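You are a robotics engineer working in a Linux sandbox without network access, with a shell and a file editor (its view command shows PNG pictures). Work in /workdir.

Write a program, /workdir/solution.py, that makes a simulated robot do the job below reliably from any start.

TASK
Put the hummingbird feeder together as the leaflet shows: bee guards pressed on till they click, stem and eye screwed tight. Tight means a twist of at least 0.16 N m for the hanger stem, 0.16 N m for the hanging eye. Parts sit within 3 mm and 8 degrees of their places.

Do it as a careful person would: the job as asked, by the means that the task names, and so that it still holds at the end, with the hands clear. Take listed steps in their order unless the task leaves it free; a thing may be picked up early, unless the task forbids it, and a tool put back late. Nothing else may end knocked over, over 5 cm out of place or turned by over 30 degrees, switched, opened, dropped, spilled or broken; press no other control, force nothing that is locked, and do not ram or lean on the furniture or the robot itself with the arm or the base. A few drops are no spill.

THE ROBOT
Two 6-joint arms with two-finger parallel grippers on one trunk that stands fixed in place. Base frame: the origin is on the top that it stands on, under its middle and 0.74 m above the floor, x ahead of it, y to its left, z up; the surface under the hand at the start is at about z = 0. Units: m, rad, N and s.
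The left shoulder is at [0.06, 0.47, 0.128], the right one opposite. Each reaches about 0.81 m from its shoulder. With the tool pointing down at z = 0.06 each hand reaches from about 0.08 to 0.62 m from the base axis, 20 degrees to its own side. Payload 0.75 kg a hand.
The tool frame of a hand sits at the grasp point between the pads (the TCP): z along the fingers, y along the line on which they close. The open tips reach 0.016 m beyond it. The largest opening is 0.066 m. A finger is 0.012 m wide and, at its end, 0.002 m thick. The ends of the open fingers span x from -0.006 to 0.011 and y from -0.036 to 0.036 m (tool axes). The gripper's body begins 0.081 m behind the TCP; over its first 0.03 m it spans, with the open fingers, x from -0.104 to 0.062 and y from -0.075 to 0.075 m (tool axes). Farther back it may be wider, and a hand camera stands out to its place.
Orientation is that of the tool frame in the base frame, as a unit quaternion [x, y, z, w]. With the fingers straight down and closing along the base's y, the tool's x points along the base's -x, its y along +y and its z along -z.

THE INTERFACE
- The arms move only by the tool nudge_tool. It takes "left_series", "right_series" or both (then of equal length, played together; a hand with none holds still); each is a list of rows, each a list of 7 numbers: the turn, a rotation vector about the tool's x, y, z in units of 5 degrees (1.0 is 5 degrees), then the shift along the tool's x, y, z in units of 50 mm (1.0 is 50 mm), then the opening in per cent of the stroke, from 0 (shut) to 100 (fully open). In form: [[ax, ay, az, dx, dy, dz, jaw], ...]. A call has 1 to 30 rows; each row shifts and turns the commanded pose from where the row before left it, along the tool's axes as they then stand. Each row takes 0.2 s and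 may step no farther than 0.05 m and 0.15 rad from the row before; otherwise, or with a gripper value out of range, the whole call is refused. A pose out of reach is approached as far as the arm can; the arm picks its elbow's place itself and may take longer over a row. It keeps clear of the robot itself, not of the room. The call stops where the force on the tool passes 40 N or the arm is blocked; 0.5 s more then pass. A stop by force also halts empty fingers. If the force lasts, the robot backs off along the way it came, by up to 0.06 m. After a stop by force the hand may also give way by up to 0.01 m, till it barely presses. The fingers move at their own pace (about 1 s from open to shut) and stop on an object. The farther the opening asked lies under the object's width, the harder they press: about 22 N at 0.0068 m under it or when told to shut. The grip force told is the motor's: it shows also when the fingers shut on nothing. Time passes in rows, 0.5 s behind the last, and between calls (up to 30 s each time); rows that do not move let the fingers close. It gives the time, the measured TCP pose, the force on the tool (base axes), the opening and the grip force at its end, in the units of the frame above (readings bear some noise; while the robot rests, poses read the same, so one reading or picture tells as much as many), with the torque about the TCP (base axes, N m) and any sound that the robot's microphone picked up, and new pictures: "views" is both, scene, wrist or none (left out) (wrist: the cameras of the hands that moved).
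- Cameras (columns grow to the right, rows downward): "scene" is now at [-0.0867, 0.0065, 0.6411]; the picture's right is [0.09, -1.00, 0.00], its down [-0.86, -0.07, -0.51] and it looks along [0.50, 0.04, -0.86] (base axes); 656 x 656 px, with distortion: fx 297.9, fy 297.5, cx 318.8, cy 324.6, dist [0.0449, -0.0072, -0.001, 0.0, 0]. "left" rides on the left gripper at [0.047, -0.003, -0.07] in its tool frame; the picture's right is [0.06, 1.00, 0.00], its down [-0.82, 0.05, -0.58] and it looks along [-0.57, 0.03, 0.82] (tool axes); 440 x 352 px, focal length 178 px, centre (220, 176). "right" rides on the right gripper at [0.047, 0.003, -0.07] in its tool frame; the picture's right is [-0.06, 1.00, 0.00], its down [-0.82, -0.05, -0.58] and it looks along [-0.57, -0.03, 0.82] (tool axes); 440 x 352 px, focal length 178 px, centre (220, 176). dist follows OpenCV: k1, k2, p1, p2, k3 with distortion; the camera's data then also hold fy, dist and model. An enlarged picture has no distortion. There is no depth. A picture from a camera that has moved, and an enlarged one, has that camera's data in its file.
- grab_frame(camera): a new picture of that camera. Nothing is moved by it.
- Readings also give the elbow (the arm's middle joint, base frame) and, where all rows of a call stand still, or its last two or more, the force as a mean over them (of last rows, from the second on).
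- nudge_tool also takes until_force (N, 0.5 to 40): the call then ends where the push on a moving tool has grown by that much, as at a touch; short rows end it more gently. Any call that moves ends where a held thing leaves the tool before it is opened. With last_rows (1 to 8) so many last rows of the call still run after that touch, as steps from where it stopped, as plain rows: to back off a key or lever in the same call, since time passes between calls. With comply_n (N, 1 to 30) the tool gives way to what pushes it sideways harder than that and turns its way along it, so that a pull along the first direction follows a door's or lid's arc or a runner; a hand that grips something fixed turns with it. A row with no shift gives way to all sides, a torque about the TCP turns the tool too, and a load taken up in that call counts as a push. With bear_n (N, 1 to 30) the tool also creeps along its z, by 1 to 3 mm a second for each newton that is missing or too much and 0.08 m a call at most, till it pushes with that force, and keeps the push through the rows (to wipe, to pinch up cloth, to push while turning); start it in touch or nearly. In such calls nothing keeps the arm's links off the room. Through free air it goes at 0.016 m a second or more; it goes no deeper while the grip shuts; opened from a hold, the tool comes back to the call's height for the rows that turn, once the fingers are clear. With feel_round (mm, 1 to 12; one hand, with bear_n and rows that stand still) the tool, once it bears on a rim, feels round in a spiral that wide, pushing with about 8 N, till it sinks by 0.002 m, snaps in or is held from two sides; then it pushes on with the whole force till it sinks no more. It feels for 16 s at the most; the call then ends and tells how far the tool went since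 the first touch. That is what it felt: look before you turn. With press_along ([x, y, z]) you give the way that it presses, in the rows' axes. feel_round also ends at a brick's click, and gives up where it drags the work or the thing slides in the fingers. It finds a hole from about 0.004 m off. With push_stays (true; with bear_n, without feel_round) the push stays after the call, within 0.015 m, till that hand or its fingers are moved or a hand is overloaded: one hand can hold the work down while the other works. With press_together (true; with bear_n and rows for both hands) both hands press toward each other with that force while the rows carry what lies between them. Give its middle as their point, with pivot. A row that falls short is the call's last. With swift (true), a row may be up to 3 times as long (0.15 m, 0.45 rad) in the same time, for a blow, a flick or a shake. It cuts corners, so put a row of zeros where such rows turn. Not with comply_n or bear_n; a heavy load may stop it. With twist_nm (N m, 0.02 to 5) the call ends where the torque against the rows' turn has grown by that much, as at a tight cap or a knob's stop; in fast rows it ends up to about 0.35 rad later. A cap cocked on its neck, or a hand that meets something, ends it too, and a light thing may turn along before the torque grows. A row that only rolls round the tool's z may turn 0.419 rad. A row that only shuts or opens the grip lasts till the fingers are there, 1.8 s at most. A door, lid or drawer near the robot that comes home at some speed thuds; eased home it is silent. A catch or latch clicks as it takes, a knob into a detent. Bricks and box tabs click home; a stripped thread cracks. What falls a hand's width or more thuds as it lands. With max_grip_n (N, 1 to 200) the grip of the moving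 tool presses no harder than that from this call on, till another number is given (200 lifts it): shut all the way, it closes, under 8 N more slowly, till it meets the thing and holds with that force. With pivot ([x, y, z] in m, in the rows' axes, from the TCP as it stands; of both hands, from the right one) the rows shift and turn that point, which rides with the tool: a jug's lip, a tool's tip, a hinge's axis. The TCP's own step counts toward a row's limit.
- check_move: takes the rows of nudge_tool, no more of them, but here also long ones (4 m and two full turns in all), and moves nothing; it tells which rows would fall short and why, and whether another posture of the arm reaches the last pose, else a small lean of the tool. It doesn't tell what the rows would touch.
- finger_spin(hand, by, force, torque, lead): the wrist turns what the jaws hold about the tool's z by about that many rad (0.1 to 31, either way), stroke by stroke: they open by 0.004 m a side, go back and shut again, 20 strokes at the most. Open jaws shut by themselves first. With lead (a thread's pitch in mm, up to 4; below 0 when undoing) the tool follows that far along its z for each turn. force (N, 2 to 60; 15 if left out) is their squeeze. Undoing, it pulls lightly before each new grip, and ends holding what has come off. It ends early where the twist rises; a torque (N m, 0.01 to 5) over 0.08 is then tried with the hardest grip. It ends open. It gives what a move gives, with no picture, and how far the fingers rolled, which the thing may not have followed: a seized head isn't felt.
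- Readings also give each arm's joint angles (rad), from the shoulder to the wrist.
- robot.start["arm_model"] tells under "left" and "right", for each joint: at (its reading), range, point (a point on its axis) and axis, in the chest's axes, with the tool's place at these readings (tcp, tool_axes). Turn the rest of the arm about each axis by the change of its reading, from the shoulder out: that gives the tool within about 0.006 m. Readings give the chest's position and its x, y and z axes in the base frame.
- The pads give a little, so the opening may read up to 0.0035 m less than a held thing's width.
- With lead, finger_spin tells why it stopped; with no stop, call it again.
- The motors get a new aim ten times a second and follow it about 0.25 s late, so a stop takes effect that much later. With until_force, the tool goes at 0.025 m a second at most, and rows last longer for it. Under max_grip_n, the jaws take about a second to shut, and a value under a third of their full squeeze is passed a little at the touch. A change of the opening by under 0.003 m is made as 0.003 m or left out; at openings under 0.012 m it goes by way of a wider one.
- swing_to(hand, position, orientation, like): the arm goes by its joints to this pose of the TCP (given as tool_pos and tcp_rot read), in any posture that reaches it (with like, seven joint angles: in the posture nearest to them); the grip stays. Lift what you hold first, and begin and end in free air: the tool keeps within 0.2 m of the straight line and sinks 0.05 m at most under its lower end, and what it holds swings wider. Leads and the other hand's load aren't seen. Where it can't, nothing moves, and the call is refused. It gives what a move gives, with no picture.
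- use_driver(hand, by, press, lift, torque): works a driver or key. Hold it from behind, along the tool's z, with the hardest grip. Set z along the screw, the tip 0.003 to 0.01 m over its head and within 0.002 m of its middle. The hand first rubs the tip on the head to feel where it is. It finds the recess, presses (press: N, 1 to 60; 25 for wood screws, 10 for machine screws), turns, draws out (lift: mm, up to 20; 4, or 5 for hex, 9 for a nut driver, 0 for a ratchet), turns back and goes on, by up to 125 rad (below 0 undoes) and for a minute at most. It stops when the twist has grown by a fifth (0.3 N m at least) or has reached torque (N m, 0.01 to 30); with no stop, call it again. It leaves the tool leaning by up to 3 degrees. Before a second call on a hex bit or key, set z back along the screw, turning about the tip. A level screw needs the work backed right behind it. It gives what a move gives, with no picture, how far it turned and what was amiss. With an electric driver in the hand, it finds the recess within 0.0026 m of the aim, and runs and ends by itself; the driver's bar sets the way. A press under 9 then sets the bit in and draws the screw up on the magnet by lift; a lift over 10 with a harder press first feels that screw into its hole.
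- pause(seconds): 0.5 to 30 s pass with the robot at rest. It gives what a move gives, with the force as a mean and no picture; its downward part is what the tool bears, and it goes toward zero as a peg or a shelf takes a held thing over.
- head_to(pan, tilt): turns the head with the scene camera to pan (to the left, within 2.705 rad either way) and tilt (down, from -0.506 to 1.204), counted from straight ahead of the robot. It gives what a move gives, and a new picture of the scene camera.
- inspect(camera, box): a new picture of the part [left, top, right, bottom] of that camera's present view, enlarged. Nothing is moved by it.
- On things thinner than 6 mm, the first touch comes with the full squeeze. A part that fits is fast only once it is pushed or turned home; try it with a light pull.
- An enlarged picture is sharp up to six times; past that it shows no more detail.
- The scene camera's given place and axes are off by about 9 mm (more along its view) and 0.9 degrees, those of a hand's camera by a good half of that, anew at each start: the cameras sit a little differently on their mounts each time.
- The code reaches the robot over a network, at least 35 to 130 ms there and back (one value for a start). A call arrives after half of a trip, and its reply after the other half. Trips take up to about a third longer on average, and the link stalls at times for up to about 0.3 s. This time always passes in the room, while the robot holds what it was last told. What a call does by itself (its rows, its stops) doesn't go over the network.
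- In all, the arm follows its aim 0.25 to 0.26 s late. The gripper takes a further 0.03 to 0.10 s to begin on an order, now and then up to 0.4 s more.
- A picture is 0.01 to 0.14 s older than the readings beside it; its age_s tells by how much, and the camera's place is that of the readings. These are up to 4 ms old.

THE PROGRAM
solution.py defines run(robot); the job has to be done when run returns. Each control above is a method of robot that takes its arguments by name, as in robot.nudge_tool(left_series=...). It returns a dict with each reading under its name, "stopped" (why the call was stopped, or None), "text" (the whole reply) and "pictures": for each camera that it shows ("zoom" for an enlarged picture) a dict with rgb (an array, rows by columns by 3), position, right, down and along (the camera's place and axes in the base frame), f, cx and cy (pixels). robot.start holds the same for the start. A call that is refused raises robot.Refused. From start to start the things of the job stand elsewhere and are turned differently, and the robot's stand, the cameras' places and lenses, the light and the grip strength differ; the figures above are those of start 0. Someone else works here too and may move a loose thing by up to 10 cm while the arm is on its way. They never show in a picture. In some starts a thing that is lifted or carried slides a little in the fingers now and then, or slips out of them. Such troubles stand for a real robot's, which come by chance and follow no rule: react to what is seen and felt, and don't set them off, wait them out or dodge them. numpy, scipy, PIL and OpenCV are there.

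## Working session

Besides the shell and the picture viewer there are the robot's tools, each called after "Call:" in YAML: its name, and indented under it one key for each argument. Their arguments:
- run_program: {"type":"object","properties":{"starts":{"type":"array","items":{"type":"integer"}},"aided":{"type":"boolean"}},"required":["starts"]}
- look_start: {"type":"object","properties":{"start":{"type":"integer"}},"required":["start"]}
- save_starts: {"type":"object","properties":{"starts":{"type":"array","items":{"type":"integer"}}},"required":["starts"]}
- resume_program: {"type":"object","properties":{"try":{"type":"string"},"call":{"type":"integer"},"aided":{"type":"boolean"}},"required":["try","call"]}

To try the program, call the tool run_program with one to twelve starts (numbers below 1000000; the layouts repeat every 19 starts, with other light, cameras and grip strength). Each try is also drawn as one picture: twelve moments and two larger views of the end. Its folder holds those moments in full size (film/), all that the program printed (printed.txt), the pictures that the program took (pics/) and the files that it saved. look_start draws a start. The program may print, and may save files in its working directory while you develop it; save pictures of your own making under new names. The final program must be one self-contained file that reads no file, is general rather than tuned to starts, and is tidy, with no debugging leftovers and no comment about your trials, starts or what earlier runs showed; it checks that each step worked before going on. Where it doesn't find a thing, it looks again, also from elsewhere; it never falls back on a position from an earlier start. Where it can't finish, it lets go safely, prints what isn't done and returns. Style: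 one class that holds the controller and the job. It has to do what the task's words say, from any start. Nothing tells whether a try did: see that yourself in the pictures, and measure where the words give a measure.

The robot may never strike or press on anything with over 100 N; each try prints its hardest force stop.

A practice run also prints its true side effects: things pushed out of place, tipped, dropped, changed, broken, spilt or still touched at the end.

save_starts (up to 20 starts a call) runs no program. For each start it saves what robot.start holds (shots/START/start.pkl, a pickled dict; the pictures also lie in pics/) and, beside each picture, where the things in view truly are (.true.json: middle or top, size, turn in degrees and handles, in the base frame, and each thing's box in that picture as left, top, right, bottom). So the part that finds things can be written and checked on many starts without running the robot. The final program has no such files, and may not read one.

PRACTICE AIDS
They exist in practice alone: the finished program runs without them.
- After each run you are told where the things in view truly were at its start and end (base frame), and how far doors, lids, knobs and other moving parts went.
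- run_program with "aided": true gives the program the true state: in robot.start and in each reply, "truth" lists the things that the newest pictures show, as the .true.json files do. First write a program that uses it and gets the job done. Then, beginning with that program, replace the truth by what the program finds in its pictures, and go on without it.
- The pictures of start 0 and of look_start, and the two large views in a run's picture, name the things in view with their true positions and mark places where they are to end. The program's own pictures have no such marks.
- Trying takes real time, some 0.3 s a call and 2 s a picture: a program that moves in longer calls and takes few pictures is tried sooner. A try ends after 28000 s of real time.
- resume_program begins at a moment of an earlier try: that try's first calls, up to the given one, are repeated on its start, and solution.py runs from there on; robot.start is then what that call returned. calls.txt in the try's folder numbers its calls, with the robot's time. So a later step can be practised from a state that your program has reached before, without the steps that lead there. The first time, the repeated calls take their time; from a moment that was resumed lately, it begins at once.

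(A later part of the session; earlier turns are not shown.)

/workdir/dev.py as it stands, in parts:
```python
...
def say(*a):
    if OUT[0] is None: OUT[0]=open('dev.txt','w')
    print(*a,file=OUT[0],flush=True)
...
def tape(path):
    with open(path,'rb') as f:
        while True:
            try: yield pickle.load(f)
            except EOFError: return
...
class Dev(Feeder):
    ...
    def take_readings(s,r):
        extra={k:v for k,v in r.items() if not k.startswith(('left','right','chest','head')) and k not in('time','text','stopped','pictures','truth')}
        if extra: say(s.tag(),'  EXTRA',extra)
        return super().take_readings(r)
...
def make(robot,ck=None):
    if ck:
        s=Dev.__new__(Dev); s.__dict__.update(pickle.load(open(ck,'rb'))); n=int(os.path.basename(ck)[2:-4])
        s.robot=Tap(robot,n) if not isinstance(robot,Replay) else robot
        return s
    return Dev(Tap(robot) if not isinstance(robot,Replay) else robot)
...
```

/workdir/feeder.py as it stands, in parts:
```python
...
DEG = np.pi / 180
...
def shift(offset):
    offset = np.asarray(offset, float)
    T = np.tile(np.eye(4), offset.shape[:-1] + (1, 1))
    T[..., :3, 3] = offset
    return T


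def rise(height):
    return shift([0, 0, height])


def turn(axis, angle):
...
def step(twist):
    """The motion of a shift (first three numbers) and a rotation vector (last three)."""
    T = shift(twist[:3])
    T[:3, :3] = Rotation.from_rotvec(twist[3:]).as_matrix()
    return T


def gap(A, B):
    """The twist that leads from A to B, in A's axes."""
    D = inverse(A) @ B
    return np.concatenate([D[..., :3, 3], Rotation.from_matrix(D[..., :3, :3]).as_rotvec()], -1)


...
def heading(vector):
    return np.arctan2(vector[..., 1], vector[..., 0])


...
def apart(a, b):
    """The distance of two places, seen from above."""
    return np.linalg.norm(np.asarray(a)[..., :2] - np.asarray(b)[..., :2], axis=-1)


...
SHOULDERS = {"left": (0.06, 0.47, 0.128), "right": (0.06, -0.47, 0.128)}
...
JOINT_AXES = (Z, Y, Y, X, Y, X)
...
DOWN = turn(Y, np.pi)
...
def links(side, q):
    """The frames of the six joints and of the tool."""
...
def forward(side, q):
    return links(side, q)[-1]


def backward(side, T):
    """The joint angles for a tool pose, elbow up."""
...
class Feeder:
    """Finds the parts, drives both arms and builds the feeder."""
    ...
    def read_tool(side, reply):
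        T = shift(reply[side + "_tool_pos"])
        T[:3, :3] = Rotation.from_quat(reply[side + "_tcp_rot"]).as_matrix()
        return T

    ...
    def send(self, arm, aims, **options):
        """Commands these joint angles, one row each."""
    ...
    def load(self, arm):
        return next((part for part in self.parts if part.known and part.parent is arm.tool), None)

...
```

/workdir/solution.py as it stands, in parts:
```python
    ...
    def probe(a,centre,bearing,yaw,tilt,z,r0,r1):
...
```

```bash
cd /workdir; cat src/d_job.py; cat dev.py; cat mk.sh
```

```text
    # ------------------------------------------------------------ picking up and putting down

    def lift_for(self, part):
        """How far the fingers have to rise from a grip to be clear of the part."""
        return max(0.04, np.ptp(carry(self.pose(part), part.shape.points)[:, 2]) + 0.012)

    def choices(self, part, tilts, chart):
        """For each tilt and arm the handiest grasp of a part, as (cost, arm, tool pose)."""
        found, T = [], self.pose(part)
        for rank, tilt in enumerate(tilts):
            alike, width = grasps(part.kind, T, [tilt])
            for poses in alike[:, None] if lean(T) > 0.3 else [alike]:
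                for arm in self.arms:
                    stretch = apart(poses[:, :3, 3] - HAND * poses[:, :3, 2], SHOULDERS[arm.side])
                    cost = self.effort(arm, poses) + 40 * np.maximum(stretch - 0.52, 0) + 2 * arm.parked + 3 * rank
                    best = self.cheapest(arm, poses, cost, min(width + 16 * MM, STROKE), chart, lift=self.lift_for(part))
                    if best is not None:
                        found.append((cost[best], arm, poses[best]))
        return sorted(found, key=lambda choice: choice[0])

    def pick(self, arm, part, grasp):
        """Grips and lifts a part; if that fails, the part has to be found anew."""
        self.take_turn(arm)
        hold, lift = inverse(self.pose(part)) @ grasp, rise(self.lift_for(part))
        width = grasps(part.kind, self.pose(part), [0])[1]
        arm.jaw = 100.0
        if not self.travel(arm, lift @ grasp, self.chart()):
            return False
        self.loosen(part, self.on_table(part, self.pose(part), 1.5 * MM, 2 * DEG))
        for _ in range(3):
            part.known = bool(self.observe(self.picture(arm.camera), part))
            grasp = self.pose(part) @ hold
            if not part.known or apart(self.pose(arm.tool)[:3, 3], grasp[:3, 3]) < 5 * MM:
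                break
            self.glide(arm, lift @ grasp)
        if not part.known:
            return False
        arm.jaw = min(100.0, 100 * (width + 16 * MM) / STROKE)
        self.glide(arm, rise(2 * MM) @ grasp, pace=0.6)
        self.settle(arm, grasp, 0.8 * MM, 0.7 * MM)
        self.set_jaw(arm, 0)
        if -5.5 * MM < arm.width - width < 2.5 * MM:
            self.attach(part, arm.tool)
            part.T = shift([0, -carry(part.T, part.shape.middle[None])[0, 1], 0]) @ part.T
            self.loosen(part, [0.7 * MM, 0.7 * MM, 0.2 * MM, 0.7 * DEG, 0.7 * DEG, 4 * DEG])
            self.look_at_load(arm)
        else:
            part.known = False
            self.set_jaw(arm, width + 16 * MM)
        self.glide(arm, rise(0.04) @ self.pose(arm.tool) if part.known else lift @ grasp, pace=0.6)
        return part.known

    def look_at_load(self, arm):
        part = self.load(arm)
        view = self.picture(arm.camera) if part is self.cover else self.close_up(arm.camera, part, margin=7 * MM)
        return self.observe(view, part)

    def free_spots(self, part):
        """Places with room round them, within easy reach and off the work place, the best first."""
        taken = self.chart(part).tight > 2 * MM
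        room = cv2.distanceTransform((~taken).astype(np.uint8), cv2.DIST_L2, 5) * CELL
        spots, room = MAP_PLACES[::10, ::10].reshape(-1, 2), room[::10, ::10].ravel()
        stretch = np.minimum(*(apart(spots, shoulder) for shoulder in SHOULDERS.values()))
        good = ((room > 0.04) & (abs(stretch - 0.37) < 0.13) & (spots[:, 0] > 0.1) & (abs(spots[:, 1]) < 0.5)
                & (apart(spots, self.work_place) > WORK_ROOM + 0.05))
        cost = apart(spots, self.place(part)) + 0.5 * apart(spots, self.work_place) - 6 * np.minimum(room, 0.08)
        return np.c_[spots, np.zeros(len(spots))][good][np.argsort(cost[good])]

    def berth(self, arm, part, in_hand, spots, tilt, chart):
        """A resting pose on one of the spots to which this grip can bring a part, or None.
        A part that stays lying is laid so that it can be stood up from there."""
        yaws = np.arange(0, 360, 20) * DEG
        for spot in spots:
            rests = resting(part.kind, spot, yaws, tilt)
            if tilt:
                rests = np.concatenate([rests, rests @ turn(Z, np.pi)])
            poses = rests @ inverse(in_hand)
            q = self.joints(arm, poses)
            cost = self.effort(arm, poses) + 2 * abs(q[:, 3]) + 8 * np.maximum(0.8 - q[:, 4], 0)
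            cost[poses[:, 2, 2] > -0.2] = np.inf
            for k in np.flatnonzero(np.isfinite(cost) & reachable(q)) if tilt else ():
                next_grasps = grasps(part.kind, rests[k], STAND_UP_TILTS[:1])[0][:1]
                if all(self.cheapest(other, next_grasps, np.zeros(1), STROKE, chart, lift=0.04) is None
                       for other in self.arms):
                    cost[k] = np.inf
            best = self.cheapest(arm, poses, cost, STROKE, chart, lift=0.05)
            if best is not None:
                return rests[best]
        return None

    def relay(self, part, spots=None):
        """Puts a part down upright on a handier spot; where one move can't do that, lying."""
        spots = self.free_spots(part)[:40] if spots is None else spots
        chart, tilt = self.chart(part), lean(self.pose(part))
        ways = [(0.0, TILTS)] if tilt < 0.3 else [(0.0, STAND_UP_TILTS), (tilt, TILTS)]
        for goal, tilts in ways:
            for _, arm, grasp in self.choices(part, tilts, chart):
                rest = self.berth(arm, part, inverse(grasp) @ self.pose(part), spots, goal, chart)
                if rest is not None:
                    return self.pick(arm, part, grasp) and self.put_down(arm, part, rest)
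        return False

    def put_down(self, arm, part, rest):
        chart = self.chart()
        self.travel(arm, rise(0.04) @ rest @ inverse(part.T), chart)
        self.look_at_load(arm)
        goal = rest @ inverse(part.T)
        self.glide(arm, rise(3 * MM) @ goal, pace=0.6)
        self.settle(arm, rise(3 * MM) @ goal, 2 * MM)
        self.glide(arm, rise(-1.5 * MM) @ goal, pace=0.3, free=False)
        rest = shift(np.r_[(self.pose(part) - rest)[:2, 3], 0]) @ rest
        self.set_jaw(arm, arm.width + 24 * MM)
        self.assume(part, None, rest, self.on_table(part, rest, 2 * MM, 3 * DEG))
        self.glide(arm, rise(0.05) @ goal, pace=0.6)
        return True

    # ------------------------------------------------------------ the steps

    def choose_work_place(self):
        """A place that both arms reach well, with as few parts in the way as can be."""
        spots = np.concatenate([MAP_PLACES[::2, ::2].reshape(-1, 2), self.place(self.dish)[None, :2]])
        stretch = np.maximum(*(apart(spots, shoulder) for shoulder in SHOULDERS.values()))
        cost = 15 * stretch + 1.0 * (apart(spots, self.place(self.dish)) > 0)
        cost[(stretch > 0.525) | (spots[:, 0] < 0.19)] = np.inf
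        for part in self.parts[1:]:
            cost += self.in_the_way(part, spots, 4 * MM) * (2 if part is self.cover else 1)
        return np.r_[spots[cost.argmin()], 0]

    def in_the_way(self, part, place, margin=0.0):
        need = 0.19 if part is self.cover else WORK_ROOM + max(part.shape.radius - 0.018, 0)
        return apart(place, self.place(part)) < need + margin

    def prepare(self):
        """Step 1: the dish stands on the work place, with room round it."""
        for _ in range(12):
            if not all(part.known for part in self.parts):
                self.survey()
            blocking = [part for part in self.parts[1:] if self.in_the_way(part, self.work_place)]
            if blocking:
                self.relay(blocking[0])
            elif apart(self.place(self.dish), self.work_place) > 12 * MM:
                self.relay(self.dish, [self.work_place])
            else:
                return True
        return False

    def fetch(self, kind):
        """Picks up a part of this kind upright, with the fingers straight down.  Gives the arm."""
        for _ in range(8):
            if not all(part.known for part in self.parts):
                self.survey()
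            parts = [part for part in self.loose_parts() if part.kind == kind and not part.fitted]
            direct = [choice + (part,) for part in parts if lean(self.pose(part)) < 0.3
                      for choice in self.choices(part, [0], self.chart(part))]
            if direct:
                _, arm, grasp, part = min(direct, key=lambda choice: choice[0])
                if self.pick(arm, part, grasp):
                    return arm
            elif parts:
                self.relay(parts[0])
        return None

    def start(self):
        self.survey()
        for arm in self.arms[::-1]:
            self.calibrate(arm)
        self.work_place = self.choose_work_place()


def run(robot):
    Feeder(robot).build()
import sys,os,pickle,time,traceback,numpy as np,cv2
sys.path.insert(0,'/workdir')
import feeder as F
from feeder import *
np.set_printoptions(precision=2,suppress=True,linewidth=200)
cv2.setNumThreads(1)
NAMES={'feeder dish':'dish','feeder cover':'cover','feeder flower':'flower','ant moat':'moat','bee guard':'guard','hanger stem':'stem','hanging eye':'eye'}
OUT=[None]
def say(*a):
    if OUT[0] is None: OUT[0]=open('dev.txt','w')
    print(*a,file=OUT[0],flush=True)
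class Tap:
    def __init__(s,robot,n=0):
        s.r=robot; s.start=robot.start; s.Refused=robot.Refused; s.n=n; s.last=dict(robot.start)
        s.f=open('tape.pkl','wb'); pickle.dump(('start',{},dict(robot.start),n),s.f)
    def __getattr__(s,name):
        def call(**kw):
            s.n+=1
            try: r=getattr(s.r,name)(**kw)
            except s.Refused as e:
                pickle.dump((name,kw,str(e),s.n),s.f); say(s.n,'REFUSED',name,e); raise
            pickle.dump((name,kw,dict(r),s.n),s.f); s.f.flush(); s.last.update(r); s.reply=r
            return r
        return call
def tape(path):
    with open(path,'rb') as f:
        while True:
            try: yield pickle.load(f)
            except EOFError: return
class End(BaseException): pass
class Replay:
    class Refused(Exception): pass
    def __init__(s,folder,n=0):
        s.it=tape(folder+'/tape.pkl'); _,_,s.start,s.n=next(s.it); s.last=dict(s.start)
        while s.n<n:
            _,_,r,s.n=next(s.it)
            if isinstance(r,dict): s.last.update(r)
    def __getattr__(s,name):
        def call(**kw):
            try: nm,k,r,s.n=next(s.it)
            except StopIteration: raise End('tape over')
            if nm!=name: raise End(f'diverged at {s.n}: {name} vs {nm}')
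            if isinstance(r,str): raise s.Refused(r)
            s.last.update(r); s.reply=r; return r
        return call
def overlay(f,view,part,T0=None,scale=2):
    im=cv2.resize(np.clip(view.image,0,255).astype(np.uint8),None,fx=scale,fy=scale,interpolation=cv2.INTER_CUBIC) if not hasattr(view,'drawn') else view.drawn
    hid=f.hidden(view,part)
    for T,c in ((T0,(255,0,255)),(f.relation(part,view.camera)[0],(0,0,255))):
        if T is None: continue
        _,at,n,_=outline(view,part.shape,T,hid)
        for p in (at+0.5)*scale-0.5: cv2.circle(im,tuple(np.round(p*8).astype(int)),5,c,-1,cv2.LINE_AA,3)
    if len(at):
        off,ok=find_edges(view,at,n,part.shape.colour,2.5)
        for p in ((at+n*off[:,None])[ok]+0.5)*scale-0.5: cv2.circle(im,tuple(np.round(p*8).astype(int)),4,(0,255,0),-1,cv2.LINE_AA,3)
    view.drawn=im; return im
LASTFIT=[None]
_fit=F.fit_outline
def fit_(*a): LASTFIT[0]=r=_fit(*a); return r
F.fit_outline=fit_
class Dev(Feeder):
    DRAW=None; VERB=1
    def tag(s): return f'[{s.robot.n} {s.robot.last.get("time",0):.0f}s]'
    def nm(s,p): return p.kind+str([id(x) for x in s.parts].index(id(p)))
    def true(s,part):
        T=[t for t in s.robot.last.get('truth',[]) if NAMES.get(t['name'])==part.kind]
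        if not T: return None
        return min(T,key=lambda t:np.linalg.norm(t['centre']-s.place(part)))
    def observe(s,view,part,*a,**k):
        T0=s.relation(part,view.camera)[0]; LASTFIT[0]=None
        r=super().observe(view,part,*a,**k); f=LASTFIT[0]
        T1,J=s.relation(part,view.camera); d=gap(T0,T1); t=s.true(part)
        if r is not None or s.VERB>1:
            say(s.tag(),'  obs',view.camera.name,'z%.1f'%(view.f/view.camera.f),s.nm(part),r,'share %.2f/%d'%(f.share,f.total) if f else '','d',d[:3]*1000,np.round(d[3:]/DEG,1),*(('err',np.round((s.place(part)-t['centre'])*1000,1),'tilt',t['tilt']) if t else ()))
        if s.DRAW and s.DRAW(s.robot.n,r): cv2.imwrite(f'/workdir/v/o{s.robot.n:04d}.png',overlay(s,view,part,T0)[...,::-1])
        return r
    def drive(s,arm,path,*a,**k):
        r=super().drive(arm,path,*a,**k)
        e=(forward(arm.side,arm.q)-forward(arm.side,path[-1]))[:3,3]*1000
        if s.VERB>0 or r['stopped']: say(s.tag(),'  drive',arm.side[0],np.round(s.pose(arm.tool)[:3,3]*1000).astype(int),'e',np.round(e,1),'dq',np.round((arm.q-path[-1])*1000).astype(int),'lag',np.round((arm.aim-arm.q)*1000).astype(int),'F',r[arm.side+'_contact_force'],r['stopped'] or '')
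        return r
    def take_readings(s,r):
        extra={k:v for k,v in r.items() if not k.startswith(('left','right','chest','head')) and k not in('time','text','stopped','pictures','truth')}
        if extra: say(s.tag(),'  EXTRA',extra)
        return super().take_readings(r)
    def save(s,label=''):
        pickle.dump({k:v for k,v in s.__dict__.items() if k!='robot'},open(f'ck{s.robot.n}.pkl','wb')); say(s.tag(),'CHECKPOINT',label)
def show(s,x):
    if isinstance(x,Record): return x.side if getattr(x,'side',None) else s.nm(x) if hasattr(x,'kind') else '.'
    if isinstance(x,np.ndarray) and x.shape==(4,4): return '%s/%.0f'%(np.round(x[:3,3]*1000).astype(int),lean(x)/DEG)
    if isinstance(x,dict): return '{..}'
    return str(x)[:60]
def trace(name):
    if not hasattr(Feeder,name): return
    def f(s,*a,**k):
        say(s.tag(),name,*[show(s,x) for x in a]); t=time.process_time()
        r=getattr(super(Dev,s),name)(*a,**k)
        if r is not True: say(s.tag(),name,'->',show(s,r),'w',[round(a.width*1000,1) for a in s.arms])
        return r
    setattr(Dev,name,f)
for n in 'survey calibrate pick relay put_down fetch prepare'.split(): trace(n)
def make(robot,ck=None):
    if ck:
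        s=Dev.__new__(Dev); s.__dict__.update(pickle.load(open(ck,'rb'))); n=int(os.path.basename(ck)[2:-4])
        s.robot=Tap(robot,n) if not isinstance(robot,Replay) else robot
        return s
    return Dev(Tap(robot) if not isinstance(robot,Replay) else robot)
def calib(s):
    for a in s.arms:
        sd=np.sqrt(np.diag(s.P))*1000
        say(a.side,'bias',a.bias*1000,'sd',sd[a.columns][:6],'base',a.base*1000,'mount',a.camera.T[:3,3]*1000,'sd',sd[a.camera.columns][:3])
#!/bin/sh
cd /workdir && cat src/a_*.py src/b_*.py src/c_*.py src/d_*.py > feeder.py && python3 -c "import feeder"
```

```bash
cd /workdir; cat solution.py; python3 -c "
import pickle
p=pickle.load(open('runs/010_start12/probe.pkl','rb'))
print(type(p),len(p))
for x in p:
    s=str(x)
    if '-90' in s[:40] or ', 90,' in s[:25]: print(s[:700]); print()
" | head -40
```

```text
import sys,re; sys.path.insert(0,'/workdir')
from dev import *
def quat(T): return Rotation.from_matrix(T[:3,:3]).as_quat().tolist()
def run(robot):
    s=make(robot); r=s.robot; s.VERB=0
    L,R=s.arms
    def swing(a,T):
        rep=s.take_readings(r.swing_to(hand=a.side,position=T[:3,3].tolist(),orientation=quat(T))); a.aim=backward(a.side,T)
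        say('swing',rep['time'],rep['stopped'],'lag',(a.aim-a.q)*1000)
    for a in s.arms: swing(a,forward(a.side,a.q+np.array([0,-.015,-.008,0,0,0])))
    for a in s.arms: swing(a,shift([0.26,SHOULDERS[a.side][1],0.25])@DOWN)
    out=[]
    def probe(a,centre,bearing,yaw,tilt,z,r0,r1):
        u=np.array([np.cos(bearing*DEG),np.sin(bearing*DEG),0]); O=turn(Z,(bearing+yaw)*DEG)@DOWN@turn(Y,tilt*DEG)
        A,B=[shift(np.r_[centre,z]+u*x)@O for x in (r0,r1)]
        q=backward(a.side,A)
        if not reachable(q) or abs(backward(a.side,B)[5]-q[5])>2 or abs(backward(a.side,B)[5])>3: return
        P=np.concatenate([forward(a.side,np.linspace(a.aim,q,9)),[B]]); d=gap(P[:-1],P[1:])
        t=r.check_move(**{a.side+'_series':np.c_[d[:,3:]/(5*DEG),d[:,:3]/0.05,np.full(len(d),60.)].tolist()})['text']
        m=re.search(r'row (\d+): (.*?); short by ([\d.]+) m and ([\d.]+)',t)
        out.append((centre,bearing,yaw,tilt,z,r0,r1,t))
        say(centre,bearing,yaw,tilt,z,'->',(m.group(1),m.group(2)[-22:],round(r1+float(m.group(3)),3),m.group(4)) if m else t[:60])
    for b in (0,-45,-90):
        for yaw in range(0,360,30): probe(R,(0,0),b,yaw,0,0.018,0.25,0.02)
    for z in (0.06,0.12,0.2):
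        for yaw in range(0,360,45): probe(R,(0,0),0,yaw,0,z,0.28,0.02)
    for yaw in (0,180):
        for tilt in (-45,-30,-15,15,30,45): probe(R,(0,0),-45,yaw,tilt,0.018,0.25,0.02)
    for b in (0,45,90):
        for yaw in range(0,360,45): probe(R,(0.06,-0.47),b,yaw,0,0.018,0.28,0.1)
    pickle.dump(out,open('probe.pkl','wb'))
<class 'list'> 86
((0, 0), 0, 90, 0, 0.018, 0.25, 0.02, "right hand would fall short: row 9 (row 9: the arm would meet the robot's body; short by 0.15 m and 0.0 rad; no clear posture reaches the last pose from here)")

((0, 0), -45, 90, 0, 0.018, 0.25, 0.02, "right hand would fall short: row 9 (row 9: the arm would meet the robot's body; short by 0.175 m and 0.0 rad; no clear posture reaches the last pose from here)")

((0, 0), -90, 30, 0, 0.018, 0.25, 0.02, "right hand would fall short: row 6, 7, 8, 9 (row 6: the arm would meet the robot's body; short by 0.01 m and 0.017 rad; no clear posture reaches the last pose from here)")

((0, 0), -90, 60, 0, 0.018, 0.25, 0.02, "right hand would fall short: row 6, 7, 8, 9 (row 6: the arm would meet the robot's body; short by 0.01 m and 0.017 rad; no clear posture reaches the last pose from here)")

((0, 0), -90, 90, 0, 0.018, 0.25, 0.02, "right hand would fall short: row 6, 7, 8, 9 (row 6: the arm would meet the robot's body; short by 0.01 m and 0.0 rad; no clear posture reaches the last pose from here)")

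((0, 0), -90, 120, 0, 0.018, 0.25, 0.02, "right hand would fall short: row 6, 7, 8, 9 (row 6: the arm would meet the robot's body; short by 0.01 m and 0.017 rad; no clear posture reaches the last pose from here)")

((0, 0), -90, 150, 0, 0.018, 0.25, 0.02, "right hand would fall short: row 6, 7, 8, 9 (row 6: the arm would meet the robot's body; short by 0.01 m and 0.017 rad; no clear posture reaches the last pose from here)")

((0, 0), -90, 180, 0, 0.018, 0.25, 0.02, "right hand would fall short: row 6, 7, 8, 9 (row 6: the arm would meet the robot's body; short by 0.01 m and 0.035 rad; no clear posture reaches the last pose from here)")

((0, 0), -90, 210, 0, 0.018, 0.25, 0.02, "right hand would fall short: row 6, 7, 8, 9 (row 6: the arm would meet the robot's body; short by 0.01 m and 0.052 rad; no clear posture reaches the last pose from here)")

((0, 0), -90, 240, 0, 0.018, 0.25, 0.02, "right hand would fall short: row 6, 7, 8, 9 (row 6: the arm would meet the robot's body; short by 0.011 m and 0.052 rad; no clear posture reaches the last pose from here)")

((0, 0), -90, 270, 0, 0.018, 0.25, 0.02, "right hand would fall short: row 6, 7, 8, 9 (row 6: the arm would meet the robot's body; short by 0.011 m and 0.07 rad; no clear posture reaches the last pose from here)")

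((0, 0), -90, 300, 0, 0.018, 0.25, 0.02, "right hand would fall short: row 6, 7, 8, 9 (row 6: the arm would meet the robot's body; short by 0.011 m and 0.087 rad; no clear posture reaches the last pose from here)")

((0, 0), -90, 330, 0, 0.018, 0.25, 0.02, "right hand would fall short: row 6, 7, 8, 9 (row 6: the arm would meet the robot's body; short by 0.01 m and 0.087 rad; no clear posture reaches the last pose from here)")

((0, 0), 0, 90, 0, 0.06, 0.28, 0.02, "right hand would fall short: row 9 (row 9: the arm would meet the robot's body; short by 0.15 m and 0.0 rad; no clear posture reaches the last pose from here)")

((0, 0), 0, 90, 0, 0.12, 0.28, 0.02, "right hand would fall short: row 9 (row 9: the arm would meet the robot's body; short by 0.15 m and 0.0 rad; no clear posture reaches the last pose from here)")

((0, 0), 0, 90, 0, 0.2, 0.28, 0.02, "right hand would fall short: row 9 (row 9: the arm would meet the robot's body; short by 0.15 m and 0.0 rad; no clear posture reaches the last pose from here)")

((0.06, -0.47), 0, 90, 0, 0.018, 0.28, 0.1, "right hand would fall short: row 9 (row 9: the arm would meet the robot's body; short by 0.072 m and 0.0 rad; no clear posture reaches the last pose from here)")

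((0.06, -0.47), 45, 90, 0, 0.018, 0.28, 0.1, "right hand would fall short: row 9 (row 9: the arm would meet the robot's body; short by 0.077 m and 0.0 rad; no clear posture reaches the last pose from here)")

((0.06, -0.47), 90, 0, 0, 0.018, 0.28, 0.1, "right hand would fall short: row 7, 8, 9 (row 7: the arm would meet the robot's body; short by 0.012 m and 0.035 rad; no clear posture reaches the last pose from here)")

((0.06, -0.47), 90, 45, 0, 0.018, 0.28, 0.1, "right hand would fall short: row 7, 8, 9 (row 7: the arm would meet the robot's body; short by 0.012 m and 0.052 rad; no clear posture reaches the last pose from here)")
```

```bash
cd /workdir; ls runs runs/009*; head -30 runs/009*/dev.txt; python3 - <<'E'
import sys; sys.path.insert(0,'/workdir')
from dev import *
import glob
for name,kw,r,n in tape(glob.glob('runs/009*')[0]+'/tape.pkl'):
    if n<4: print(name,str(kw)[:300], r['text'][:1200] if isinstance(r,dict) else r)
E
```

```text
runs:
002_start12
003_start12
004_start12
005_start12
006_start12
007_start10
007_start12
007_start7
008_start0
008_start12
008_start8
009_start12
010_start12

runs/009_start12:
calls.txt
dev.txt
film
film.png
pics
printed.txt
solution.py
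tape.pkl
swing 1.5 None lag [  0.   -13.71  -0.14   0.     1.85   0.  ]
swing 2.9 None lag [ -5.36 -13.84   1.25   1.91  -3.42  -7.17]
{'stopped': None, 'text': "right hand would fall short: row 1 (row 1: the arm would meet the robot's body; short by 0.145 m and 0.0 rad; no clear posture reaches the last pose from here; it does with the tool turned by [0.0, 0.524, 0.0] rad about the base axes)", 'right hand would fall short': "row 1 (row 1: the arm would meet the robot's body; short by 0.145 m and 0.0 rad; no clear posture reaches the last pose from here; it does with the tool turned by [0.0, 0.524, 0.0] rad about the base axes)", 'truth': [{'name': 'feeder dish', 'centre': [0.372, 0.002, 0.032], 'size': [0.158, 0.154, 0.064], 'yaw': -87.0, 'tilt': 0, 'foot_top_z': [0.0, 0.064]}, {'name': 'feeder cover', 'centre': [0.392, 0.373, 0.014], 'size': [0.209, 0.209, 0.029], 'yaw': 134.0, 'tilt': 0, 'foot_top_z': [-0.001, 0.028]}, {'name': 'feeder flower', 'centre': [0.186, -0.172, 0.008], 'size': [0.035, 0.033, 0.015], 'yaw': 58.0, 'tilt': 0, 'foot_top_z': [0.0, 0.015]}, {'name': 'feeder flower', 'centre': [0.343, -0.305, 0.008], 'size': [0.035, 0.033, 0.015], 'yaw': -41.0, 'tilt': 0, 'foot_top_z': [0.0, 0.015]}, {'name': 'feeder flower', 'centre': [0.167, -0.347, 0.008], 'size': [0.035, 0.033, 0.015], 'yaw': 135.0, 'tilt': 0, 'foot_top_z': [0.0, 0.015]}, {'name': 'feeder flower', 'centre': [0.554, 0.107, 0.008], 'size': [0.035, 0.033, 0.015], 'yaw': 37.0, 'tilt': 0, 'foot_top_z': [0.0, 0.015]}, {'name': 'feeder flower', 'centre': [0.416, -0.405, 0.008], 'size': [0.035, 0.033, 0.015], 'yaw': 171.0, 'tilt': 0, 'foot_top_z': [0.0, 0.015]}, {'name': 'ant moat', 'centre': [0.362, 0.176, 0.012], 'size': [0.052, 0.052, 0.024], 'yaw': 17.0, 'tilt': 0, 'foot_top_z': [0.0, 0.024]}, {'name':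 'bee guard', 'centre': [0.342, -0.484, 0.008], 'size': [0.016, 0.016, 0.016], 'yaw': 166.0, 'tilt': 0, 'foot_top_z': [0.0, 0.016]}, {'name': 'bee guard', 'centre': [0.262, -0.12, 0.008], 'size': [0.016, 0.016, 0.016], 'yaw': 22.0, 'tilt': 0, 'foot_top_z': [0.0, 0.016]}, {'name': 'bee guard', 'centre': [0.295, 0.126, 0.008], 'size': [0.016, 0.016, 0.016], 'yaw': -169.0, 'tilt': 0, 'foot_top_z': [0.0, 0.016]}, {'name': 'bee guard', 'centre': [0.363, -0.216, 0.008], 'size': [0.016, 0.016, 0.016], 'yaw': -50.0, 'tilt': 0, 'foot_top_z': [0.0, 0.016]}, {'name': 'bee guard', 'centre': [0.418, -0.33, 0.008], 'size': [0.016, 0.016, 0.016], 'yaw': 18.0, 'tilt': 0, 'foot_top_z': [0.0, 0.016]}, {'name': 'hanger stem', 'centre': [0.406, -0.135, 0.01], 'size': [0.026, 0.026, 0.088], 'yaw': 35.0, 'tilt': 96, 'foot_top_z': [-0.008, 0.028]}, {'name': 'hanging eye', 'centre': [0.449, -0.248, 0.008], 'size': [0.037, 0.022, 0.05], 'yaw': -120.0, 'tilt': 104, 'foot_top_z': [-0.009, 0.025]}], 'pictures': {}}
{'stopped': None, 'text': 'every row is in reach', 'every row is in reach': '', 'truth': [{'name': 'feeder dish', 'centre': [0.372, 0.002, 0.032], 'size': [0.158, 0.154, 0.064], 'yaw': -87.0, 'tilt': 0, 'foot_top_z': [0.0, 0.064]}, {'name': 'feeder cover', 'centre': [0.392, 0.373, 0.014], 'size': [0.209, 0.209, 0.029], 'yaw': 134.0, 'tilt': 0, 'foot_top_z': [-0.001, 0.028]}, {'name': 'feeder flower', 'centre': [0.186, -0.172, 0.008], 'size': [0.035, 0.033, 0.015], 'yaw': 58.0, 'tilt': 0, 'foot_top_z': [0.0, 0.015]}, {'name': 'feeder flower', 'centre': [0.343, -0.305, 0.008], 'size': [0.035, 0.033, 0.015], 'yaw': -41.0, 'tilt': 0, 'foot_top_z': [0.0, 0.015]}, {'name': 'feeder flower', 'centre': [0.167, -0.347, 0.008], 'size': [0.035, 0.033, 0.015], 'yaw': 135.0, 'tilt': 0, 'foot_top_z': [0.0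, 0.015]}, {'name': 'feeder flower', 'centre': [0.554, 0.107, 0.008], 'size': [0.035, 0.033, 0.015], 'yaw': 37.0, 'tilt': 0, 'foot_top_z': [0.0, 0.015]}, {'name': 'feeder flower', 'centre': [0.416, -0.405, 0.008], 'size': [0.035, 0.033, 0.015], 'yaw': 171.0, 'tilt': 0, 'foot_top_z': [0.0, 0.015]}, {'name': 'ant moat', 'centre': [0.362, 0.176, 0.012], 'size': [0.052, 0.052, 0.024], 'yaw': 17.0, 'tilt': 0, 'foot_top_z': [0.0, 0.024]}, {'name': 'bee guard', 'centre': [0.342, -0.484, 0.008], 'size': [0.016, 0.016, 0.016], 'yaw': 166.0, 'tilt': 0, 'foot_top_z': [0.0, 0.016]}, {'name': 'bee guard', 'centre': [0.262, -0.12, 0.008], 'size': [0.016, 0.016, 0.016], 'yaw': 22.0, 'tilt': 0, 'foot_top_z': [0.0, 0.016]}, {'name': 'bee guard', 'centre': [0.295, 0.126, 0.008], 'size': [0.016, 0.016, 0.016], 'yaw': -169.0, 'tilt': 0, 'foot_top_z': [0.0, 0.016]}, {'name': 'bee guard', 'centre': [0.363, -0.216, 0.008], 'size': [0.016, 0.016, 0.016], 'yaw': -50.0, 'tilt': 0, 'foot_top_z': [0.0, 0.016]}, {'name': 'bee guard', 'centre': [0.418, -0.33, 0.008], 'size': [0.016, 0.016, 0.016], 'yaw': 18.0, 'tilt': 0, 'foot_top_z': [0.0, 0.016]}, {'name': 'hanger stem', 'centre': [0.406, -0.135, 0.01], 'size': [0.026, 0.026, 0.088], 'yaw': 35.0, 'tilt': 96, 'foot_top_z': [-0.008, 0.028]}, {'name': 'hanging eye', 'centre': [0.449, -0.248, 0.008], 'size': [0.037, 0.022, 0.05], 'yaw': -120.0, 'tilt': 104, 'foot_top_z': [-0.009, 0.025]}], 'pictures': {}}
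swing 5.4 None lag [ -1.69 -10.42 -13.9    0.65  -5.66  -5.06]
wave work
   30 q [ 27.    4.   36.6  24.5 -29.8  26.1] lag [  3.  -34.   -6.6   5.5  -0.2   3.9]
   35 q [ 28.1  -5.1  46.9  34.6 -41.1  26. ] lag [  6.9 -29.9 -11.9   0.4   6.1   9. ]
   38 q [ 32.1  -5.5  46.9  35.4 -35.3  30. ] lag [  5.9 -32.5  -8.9   2.6  -2.7   8. ]
   33 q [ 32.2  -5.   45.5  35.4 -34.3  30.2] lag [  0.8 -28.  -12.5  -2.4   1.3   2.8]
   28 q [ 32.5  -5.5  46.2  31.4 -32.5  30.9] lag [ -4.5 -22.5 -18.2  -3.4   4.5  -2.9]
   23 q [ 28.1  -6.8  47.3  27.  -32.9  25.2] lag [ -5.1 -16.2 -24.3  -4.    9.9  -2.2]
   18 q [ 24.5  -5.2  34.2  20.1 -18.9  21.6] lag [ -6.5 -12.8 -16.2  -2.1   0.9  -3.6]
   13 q [ 16.2  -4.8  31.3  20.  -16.4  13.3] lag [ -3.2  -8.2 -18.3  -7.    3.4  -0.3]
    8 q [14.1  3.2 20.5 11.  -5.1 12.1] lag [ -6.1 -11.2 -12.5  -3.   -2.9  -4.1]
    0 q [ 3.   9.2 15.5  5.9  0.2  2.4] lag [ -3.   -9.2 -15.5  -5.9  -0.2  -2.4]
  -30 q [-28.4  37.7 -10.2 -26.5  26.  -25.1] lag [ -1.6  -7.7 -19.8  -3.5   4.   -4.9]
  -33 q [-28.7  39.7 -13.6 -26.6  27.4 -29.9] lag [ -4.3  -6.7 -19.4  -6.4   5.6  -3.1]
  -25 q [-28.8  38.7 -12.2 -26.6  27.  -30. ] lag [  3.8 -13.7 -12.8   1.6  -2.    5. ]
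  -20 q [-28.4  40.1 -14.4 -20.9  27.3 -29.9] lag [  8.4 -20.1  -5.6   0.9  -7.3   9.9]
  -15 q [-21.8  39.8 -12.9 -17.3  16.  -20.8] lag [  6.8 -24.8  -2.1   2.3  -1.    5.8]
  -10 q [-15.6  39.6 -10.7 -12.6  15.  -14.9] lag [  5.6 -29.6   0.7   2.6  -5.    4.9]
   -5 q [-9.3 37.3  0.7 -8.3  4.2 -8.8] lag [  4.3 -32.3  -5.7   3.3   0.8   3.8]
    0 q [-4.6 38.5 -1.4 -3.7  6.  -4.5] lag [  4.6 -38.5   1.4   3.7  -6.    4.5]
after pause [  4.14 -36.4   -0.51   2.42  -4.67   4.13]
after other arm [  4.06 -35.97  -0.92   2.42  -4.68   4.06]
after other arm [  3.88 -36.06  -0.43   2.43  -5.05   4.83]
wave again
   30 q [ 29.4   7.8  29.1  26.1 -24.9  21.3] lag [  0.6 -37.8   0.9   3.9  -5.1   8.7]
   35 q [ 30.    0.3  37.9  33.4 -36.   30. ] lag [  5.  -35.3  -2.9   1.6   1.    5. ]
start {} time: 0.0
left_tool_pos: [0.3949, 0.4717, 0.2023]
left_tcp_rot: [0.0, 1.0, 0.0, -0.009]
left_contact_force: [0.4, 0.5, 0.1]
left_ft_torque: [0.01, 0.0, -0.03]
left_width: 0.0661
left_grip_force: 0.0
left_joint angles: [-0.005, -0.065, 0.0, 1.733, 0.0, 1.492, -0.007]
left_elbow: [0.1, 0.4699, 0.4311]
right_tool_pos: [0.3521, -0.3946, 0.3046]
right_tcp_rot: [0.0, 1.0, -0.003, -0.009]
right_contact_force: [0.3, -0.7, 0.3]
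right_ft_torque: [0.06, -0.04, 0.0]
right_width: 0.0661
right_grip_force: 0.0
right_joint angles: [0.253, -0.15, 0.0, 1.482, -0.002, 1.829, 0.251]
right_elbow: [0.0739, -0.4661, 0.4341]
chest position: [-0.0, 0.0001, 0.1278]
chest axes: [[1.0, -0.0002, 0.0], [0.0002, 1.0, 0.0], [0.0, 0.0, 1.0]]
head pan, tilt: [0.031, 1.122]
swing_to {'hand': 'left', 'position': [0.26, 0.47, 0.25], 'orientation': [0.0, 1.0, 0.0, 6.123233995736766e-17]} time: 1.5
left_tool_pos: [0.262, 0.47, 0.2472]
left_tcp_rot: [0.0, 1.0, 0.0, -0.006]
left_contact_force: [2.5, 0.2, 0.4]
left_ft_torque: [-0.01, -0.04, 0.01]
left_width: 0.0661
left_grip_force: 0.0
left_joint angles: [0.0, -0.51, 0.0, 1.986, 0.0, 1.676, -0.002]
left_elbow: [-0.034, 0.47, 0.4189]
right_tool_pos: [0.3523, -0.3949, 0.3046]
right_tcp_rot: [0.0, 1.0, -0.004, -0.009]
right_contact_force: [-0.3, 0.2, -1.2]
right_ft_torque: [0.02, -0.04, -0.01]
right_width: 0.0661
right_grip_force: 0.1
right_joint angles: [0.253, -0.15, 0.0, 1.482, -0.003, 1.829, 0.251]
right_elbow: [0.0739, -0.4661, 0.4341]
chest position: [-0.0, 0.0001, 0.1278]
chest axes: [[1.0, 0.0001, 0.0], [-0.0001, 1.0, 0.0], [0.0, 0.0, 1.0]]
head pan, tilt: [0.031, 1.122]
swing_to {'hand': 'right', 'position': [0.26, -0.47, 0.25], 'orientation': [0.0, 1.0, 0.0, 6.123233995736766e-17]} time: 2.9
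left_tool_pos: [0.2613, 0.4699, 0.247]
left_tcp_rot: [0.0, 1.0, 0.0, -0.006]
left_contact_force: [1.9, 0.7, 0.7]
left_ft_torque: [0.01, -0.02, 0.01]
left_width: 0.0661
left_grip_force: 0.1
left_joint angles: [0.0, -0.511, 0.0, 1.988, 0.0, 1.679, -0.002]
left_elbow: [-0.035, 0.4698, 0.4188]
right_tool_pos: [0.2612, -0.4693, 0.2476]
right_tcp_rot: [0.001, 1.0, -0.001, -0.008]
right_contact_force: [1.3, 0.8, 1.3]
right_ft_torque: [0.01, 0.02, -0.02]
right_width: 0.0661
right_grip_force: 0.0
right_joint angles: [0.005, -0.51, 0.0, 1.984, -0.002, 1.682, 0.005]
right_elbow: [-0.034, -0.47, 0.4191]
chest position: [-0.0, 0.0001, 0.1278]
chest axes: [[1.0, 0.0, 0.0], [0.0, 1.0, 0.0], [0.0, 0.0, 1.0]]
head pan, tilt: [0.031, 1.122]
check_move {'right_series': [[np.float64(0.0), np.float64(7.263883831275602e-16), np.float64(0.0), np.float64(3.600000000000002), np.float64(8.399999999999999), np.float64(4.599999999999995), 100.0]]} right hand would fall short: row 1 (row 1: the arm would meet the robot's body; short by 0.145 m and 0.0 rad; no clear posture reaches the last pose from here; it does with the tool turned by [0.0, 0.524, 0.0] rad about the base axes)
```

```bash
cd /workdir; cat > kreg.py <<'E'
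import sys; sys.path.insert(0,'/workdir')
from dev import *
def jac(side,q):
    fr=links(side,q); p=fr[-1][:3,3]
    ax=np.array([T[:3,a] for T,a in zip(fr,JOINT_AXES)]); o=np.array([T[:3,3] for T in fr[:6]])
    return np.c_[np.cross(ax,p-o),ax].T
cmd={}; D=[]
for name,kw,r,n in tape('runs/009_start12/tape.pkl'):
    if not isinstance(r,dict): continue
    if name=='swing_to':
        T=shift(kw['position']); T[:3,:3]=Rotation.from_quat(kw['orientation']).as_matrix(); cmd[kw['hand']]=T
    if name=='nudge_tool':
        for h in ('left','right'):
            for row in kw.get(h+'_series',[]):
                row=np.array(row); cmd[h]=cmd[h]@step(np.r_[row[3:6]*.05,row[:3]*5*DEG])
        h='left'
        if h+'_series' in kw:
            q=backward(h,Feeder.read_tool(h,r)); a=backward(h,cmd[h])
            w=np.r_[r[h+'_contact_force'],r[h+'_ft_torque']]
            D.append((q,a-q,jac(h,q).T@w,w))
q,l,t,w=[np.array(x) for x in zip(*D)]
far=q[:,1]>0
print(len(q),far.sum())
for m in (far,~far):
  for j in range(6):
    A=np.c_[l[m,j],np.ones(m.sum())]; c=np.linalg.lstsq(A,t[m,j],rcond=None)[0]
    print(j,'K %.1f off %.2f rms %.3f'%(-c[0],c[1],np.std(A@c-t[m,j])),'zero-force lag %.1f'%(-c[1]/c[0]*1000),'range',np.round(np.array([l[m,j].min(),l[m,j].max()])*1000))
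  print('F range',w[m].min(0),w[m].max(0))
E
python3 kreg.py
```

```text
38 33
0 K 18.4 off -0.06 rms 0.215 zero-force lag -3.2 range [-7.  9.]
1 K -18.9 off 0.64 rms 0.251 zero-force lag -33.9 range [-40.  -3.]
2 K 81.8 off -0.79 rms 0.495 zero-force lag -9.7 range [-26.   6.]
3 K 11.3 off -0.04 rms 0.083 zero-force lag -3.7 range [-8.  5.]
4 K -65.9 off -0.09 rms 0.550 zero-force lag 1.3 range [-10.  10.]
5 K 5.2 off 0.01 rms 0.019 zero-force lag 1.0 range [-7. 10.]
F range [-3.4  -4.3  -1.7  -0.05 -0.07 -0.05] [3.9  4.4  1.4  0.05 0.06 0.06]
0 K 21.3 off 0.04 rms 0.111 zero-force lag 1.7 range [-5.  8.]
1 K -1.0 off 0.08 rms 0.072 zero-force lag -85.3 range [-17.   2.]
2 K 57.5 off -0.49 rms 0.258 zero-force lag -8.5 range [-20.   3.]
3 K 16.9 off -0.02 rms 0.127 zero-force lag -1.0 range [-9.  6.]
4 K -48.1 off -0.02 rms 0.296 zero-force lag 0.5 range [-9.  5.]
5 K 3.6 off 0.00 rms 0.022 zero-force lag 0.6 range [-5. 13.]
F range [-2.   -1.8  -0.6  -0.02 -0.02 -0.04] [1.5  1.8  0.1  0.04 0.05 0.03]
```

```bash
cd /workdir; cat > solution.py <<'E'
import sys,re; sys.path.insert(0,'/workdir')
from dev import *
def quat(T): return Rotation.from_matrix(T[:3,:3]).as_quat().tolist()
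def jac(side,q):
    fr=links(side,q); p=fr[-1][:3,3]
    ax=np.array([T[:3,a] for T,a in zip(fr,JOINT_AXES)]); o=np.array([T[:3,3] for T in fr[:6]])
    return np.c_[np.cross(ax,p-o),ax].T
def run(robot):
    s=make(robot); r=s.robot; s.VERB=0
    L,R=s.arms
    def swing(a,T):
        rep=s.take_readings(r.swing_to(hand=a.side,position=T[:3,3].tolist(),orientation=quat(T))); a.aim=backward(a.side,T)
        say('swing',rep['time'],rep['stopped'],'lag',(a.aim-a.q)*1000)
    for a in s.arms: swing(a,shift([0.26,SHOULDERS[a.side][1],0.25])@DOWN)
    for a in s.arms:
        for sg in (1,-1):
            Q=np.array([a.aim+[sg*x,0,0,0,0,0] for x in np.r_[0,.4,.8,1.2,1.3,1.32,1.34,1.36,1.38,1.4,1.6,1.8,2]])
            P=forward(a.side,Q); d=gap(P[:-1],P[1:])
            say(a.side,sg,r.check_move(**{a.side+'_series':np.c_[d[:,3:]/(5*DEG),d[:,:3]/0.05,np.full(len(d),60.)].tolist()})['text'][:140])
    a=L
    tr=[np.array(t['centre']) for t in robot.start['truth']]; rad=[max(t['size'])/2 for t in robot.start['truth']]
    spots=[np.array([.06+.5*np.cos(b),.47+.5*np.sin(b),0]) for b in np.arange(-75,0,2)*DEG]
    spot=max(spots,key=lambda p:min(apart(p,c)-k for c,k in zip(tr,rad))); say('spot',spot,min(apart(spot,c)-k for c,k in zip(tr,rad)))
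    b=heading(spot-SHOULDERS['left'])
    T=shift(spot+[0,0,.2])@turn(Z,b)@DOWN
    swing(a,T); a.jaw=0
    def go(aim,n=1,**k):
        rep=s.send(a,list(np.linspace(a.aim,aim,n+1)[1:]),**k); a.aim=aim; return rep
    q=backward('left',rise(-.1)@T); go(q+[0,-.02,-.01,0,0,0],6)
    for j in (3,4,2,0):
        q0=a.q.copy(); base=a.aim.copy(); out=[]
        start={3:2,4:2,2:-4,0:2}[j]; w={3:-3,4:-3,2:-14,0:-2}[j]
        for k in range(10):
            aim=base.copy(); aim[j]=q0[j]+(start+k*1.0)*.001; go(aim); out.append('%.1f(%.1f)'%((a.q-q0)[j]*1000,(a.aim-a.q)[j]*1000))
        say('joint',j,'up',*out); out=[]; q1=a.q.copy()
        for k in range(9):
            aim=base.copy(); aim[j]=q1[j]+(w-k*1.0)*.001; go(aim); out.append('%.1f(%.1f)'%((a.q-q1)[j]*1000,(a.aim-a.q)[j]*1000))
        say('joint',j,'down',*out,'others',(a.q-q0)*1000)
        aim=a.aim.copy(); aim[j]=a.q[j]+(-.009 if j==2 else 0); go(aim)
    q=backward('left',shift(spot+[0,0,.018])@turn(Z,b)@DOWN); base=q+[0,-.01,-.01,0,0,0]; go(base,6)
    J=jac('left',q); tau=J.T@[0,0,-1,0,0,0]; say('tau',tau)
    def rep_(tag,rep): say(tag,rep['time'],'p',forward('left',a.q)[:3,3]*1000,'dq',(a.q-q)*1000,'lag',(a.aim-a.q)*1000,'F',rep['left_contact_force'],rep['left_ft_torque'],rep['stopped'])
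    for f in (0,2,5,10,15,20,25,30,15,0):
        rep=go(base+tau*f/80,3); rep_(f,rep)
        if rep['stopped']: say(rep['text'][:300]); break
    rep=r.nudge_tool(left_series=[[0]*7]*10,bear_n=20); s.take_readings(rep); rep_('bear',rep); say(rep['text'][-500:])
    rep=r.pause(seconds=1); s.take_readings(rep); rep_('after',rep)
    rep=r.nudge_tool(left_series=[[0,0,0,0,0,-.3,0]]*4); s.take_readings(rep); rep_('up60',rep)
E
```

```text
(no output)
```

Call:
run_program:
  starts: [12,3]
  aided: true

```text
start 12: the program ran to its end; ended at 91 s after 97 calls; force stops 1, the hardest at 46 N; side effects: none; picture: runs/011_start12/film.png
truly, at the start (base frame, m): feeder dish middle [0.372, 0.002, 0.032], turned -87.0 degrees; feeder cover middle [0.392, 0.373, 0.014], turned 134.0 degrees; feeder flower middle [0.186, -0.172, 0.008], turned 58.0 degrees; feeder flower middle [0.343, -0.305, 0.008], turned -41.0 degrees; feeder flower middle [0.167, -0.347, 0.008], turned 135.0 degrees; feeder flower middle [0.554, 0.107, 0.008], turned 37.0 degrees; feeder flower middle [0.416, -0.405, 0.008], turned 171.0 degrees; ant moat middle [0.362, 0.176, 0.012], turned 17.0 degrees; bee guard middle [0.342, -0.484, 0.008], turned 166.0 degrees; bee guard middle [0.262, -0.12, 0.008], turned 22.0 degrees; bee guard middle [0.295, 0.126, 0.008], turned -169.0 degrees; bee guard middle [0.363, -0.216, 0.008], turned -50.0 degrees; bee guard middle [0.418, -0.33, 0.008], turned 18.0 degrees; hanger stem middle [0.406, -0.135, 0.01], turned 35.0 degrees; hanging eye middle [0.449, -0.248, 0.008], turned -120.0 degrees; hummingbird feeder leaflet middle [0.651, -0.261, 0.133], turned -96.0 degrees
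truly, at the end (base frame, m): feeder dish middle [0.372, 0.002, 0.032], turned -87.0 degrees; feeder cover middle [0.392, 0.373, 0.014], turned 134.0 degrees; feeder flower middle [0.186, -0.172, 0.008], turned 58.0 degrees; feeder flower middle [0.343, -0.305, 0.008], turned -41.0 degrees; feeder flower middle [0.167, -0.347, 0.008], turned 135.0 degrees; feeder flower middle [0.554, 0.107, 0.008], turned 37.0 degrees; feeder flower middle [0.416, -0.405, 0.008], turned 171.0 degrees; ant moat middle [0.362, 0.176, 0.012], turned 17.0 degrees; bee guard middle [0.342, -0.484, 0.008], turned 166.0 degrees; bee guard middle [0.262, -0.12, 0.008], turned 22.0 degrees; bee guard middle [0.295, 0.126, 0.008], turned -169.0 degrees; bee guard middle [0.363, -0.216, 0.008], turned -50.0 degrees; bee guard middle [0.418, -0.33, 0.008], turned 18.0 degrees; hanger stem middle [0.406, -0.135, 0.01], turned 35.0 degrees; hanging eye middle [0.449, -0.248, 0.008], turned -120.0 degrees

start 3: the program ran to its end; ended at 88 s after 97 calls; force stops 1, the hardest at 42 N; side effects: none; picture: runs/011_start3/film.png
truly, at the start (base frame, m): feeder dish middle [0.332, 0.174, 0.032], turned 123.0 degrees; feeder cover middle [0.447, 0.443, 0.014], turned -89.0 degrees; feeder flower middle [0.368, -0.161, 0.008], turned -20.0 degrees; feeder flower middle [0.469, -0.318, 0.008], turned 38.0 degrees; feeder flower middle [0.061, -0.246, 0.008], turned 102.0 degrees; feeder flower middle [0.208, -0.28, 0.008], turned -76.0 degrees; feeder flower middle [0.264, -0.06, 0.008], turned 2.0 degrees; ant moat middle [0.454, -0.01, 0.012], turned -33.0 degrees; bee guard middle [0.216, -0.031, 0.008], turned -165.0 degrees; bee guard middle [0.41, -0.249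, 0.008], turned -168.0 degrees; bee guard middle [0.262, 0.018, 0.008], turned -74.0 degrees; bee guard middle [0.288, -0.354, 0.008], turned -94.0 degrees; bee guard middle [0.046, -0.121, 0.008], turned 98.0 degrees; hanger stem middle [0.55, 0.254, 0.01], turned -55.0 degrees; hanging eye middle [0.238, -0.21, 0.008], turned 59.0 degrees; hummingbird feeder leaflet middle [0.623, -0.234, 0.133], turned -85.0 degrees
truly, at the end (base frame, m): feeder dish middle [0.332, 0.174, 0.032], turned 123.0 degrees; feeder cover middle [0.447, 0.443, 0.014], turned -89.0 degrees; feeder flower middle [0.368, -0.161, 0.008], turned -20.0 degrees; feeder flower middle [0.469, -0.318, 0.008], turned 38.0 degrees; feeder flower middle [0.061, -0.246, 0.008], turned 102.0 degrees; feeder flower middle [0.208, -0.28, 0.008], turned -76.0 degrees; feeder flower middle [0.264, -0.06, 0.008], turned 2.0 degrees; ant moat middle [0.454, -0.01, 0.012], turned -33.0 degrees; bee guard middle [0.216, -0.031, 0.008], turned -165.0 degrees; bee guard middle [0.41, -0.249, 0.008], turned -168.0 degrees; bee guard middle [0.262, 0.018, 0.008], turned -74.0 degrees; bee guard middle [0.288, -0.354, 0.008], turned -94.0 degrees; bee guard middle [0.046, -0.121, 0.008], turned 98.0 degrees; hanger stem middle [0.55, 0.254, 0.01], turned -55.0 degrees; hanging eye middle [0.238, -0.21, 0.008], turned 59.0 degrees; hummingbird feeder leaflet middle [0.623, -0.234, 0.133], turned -85.0 degrees
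```

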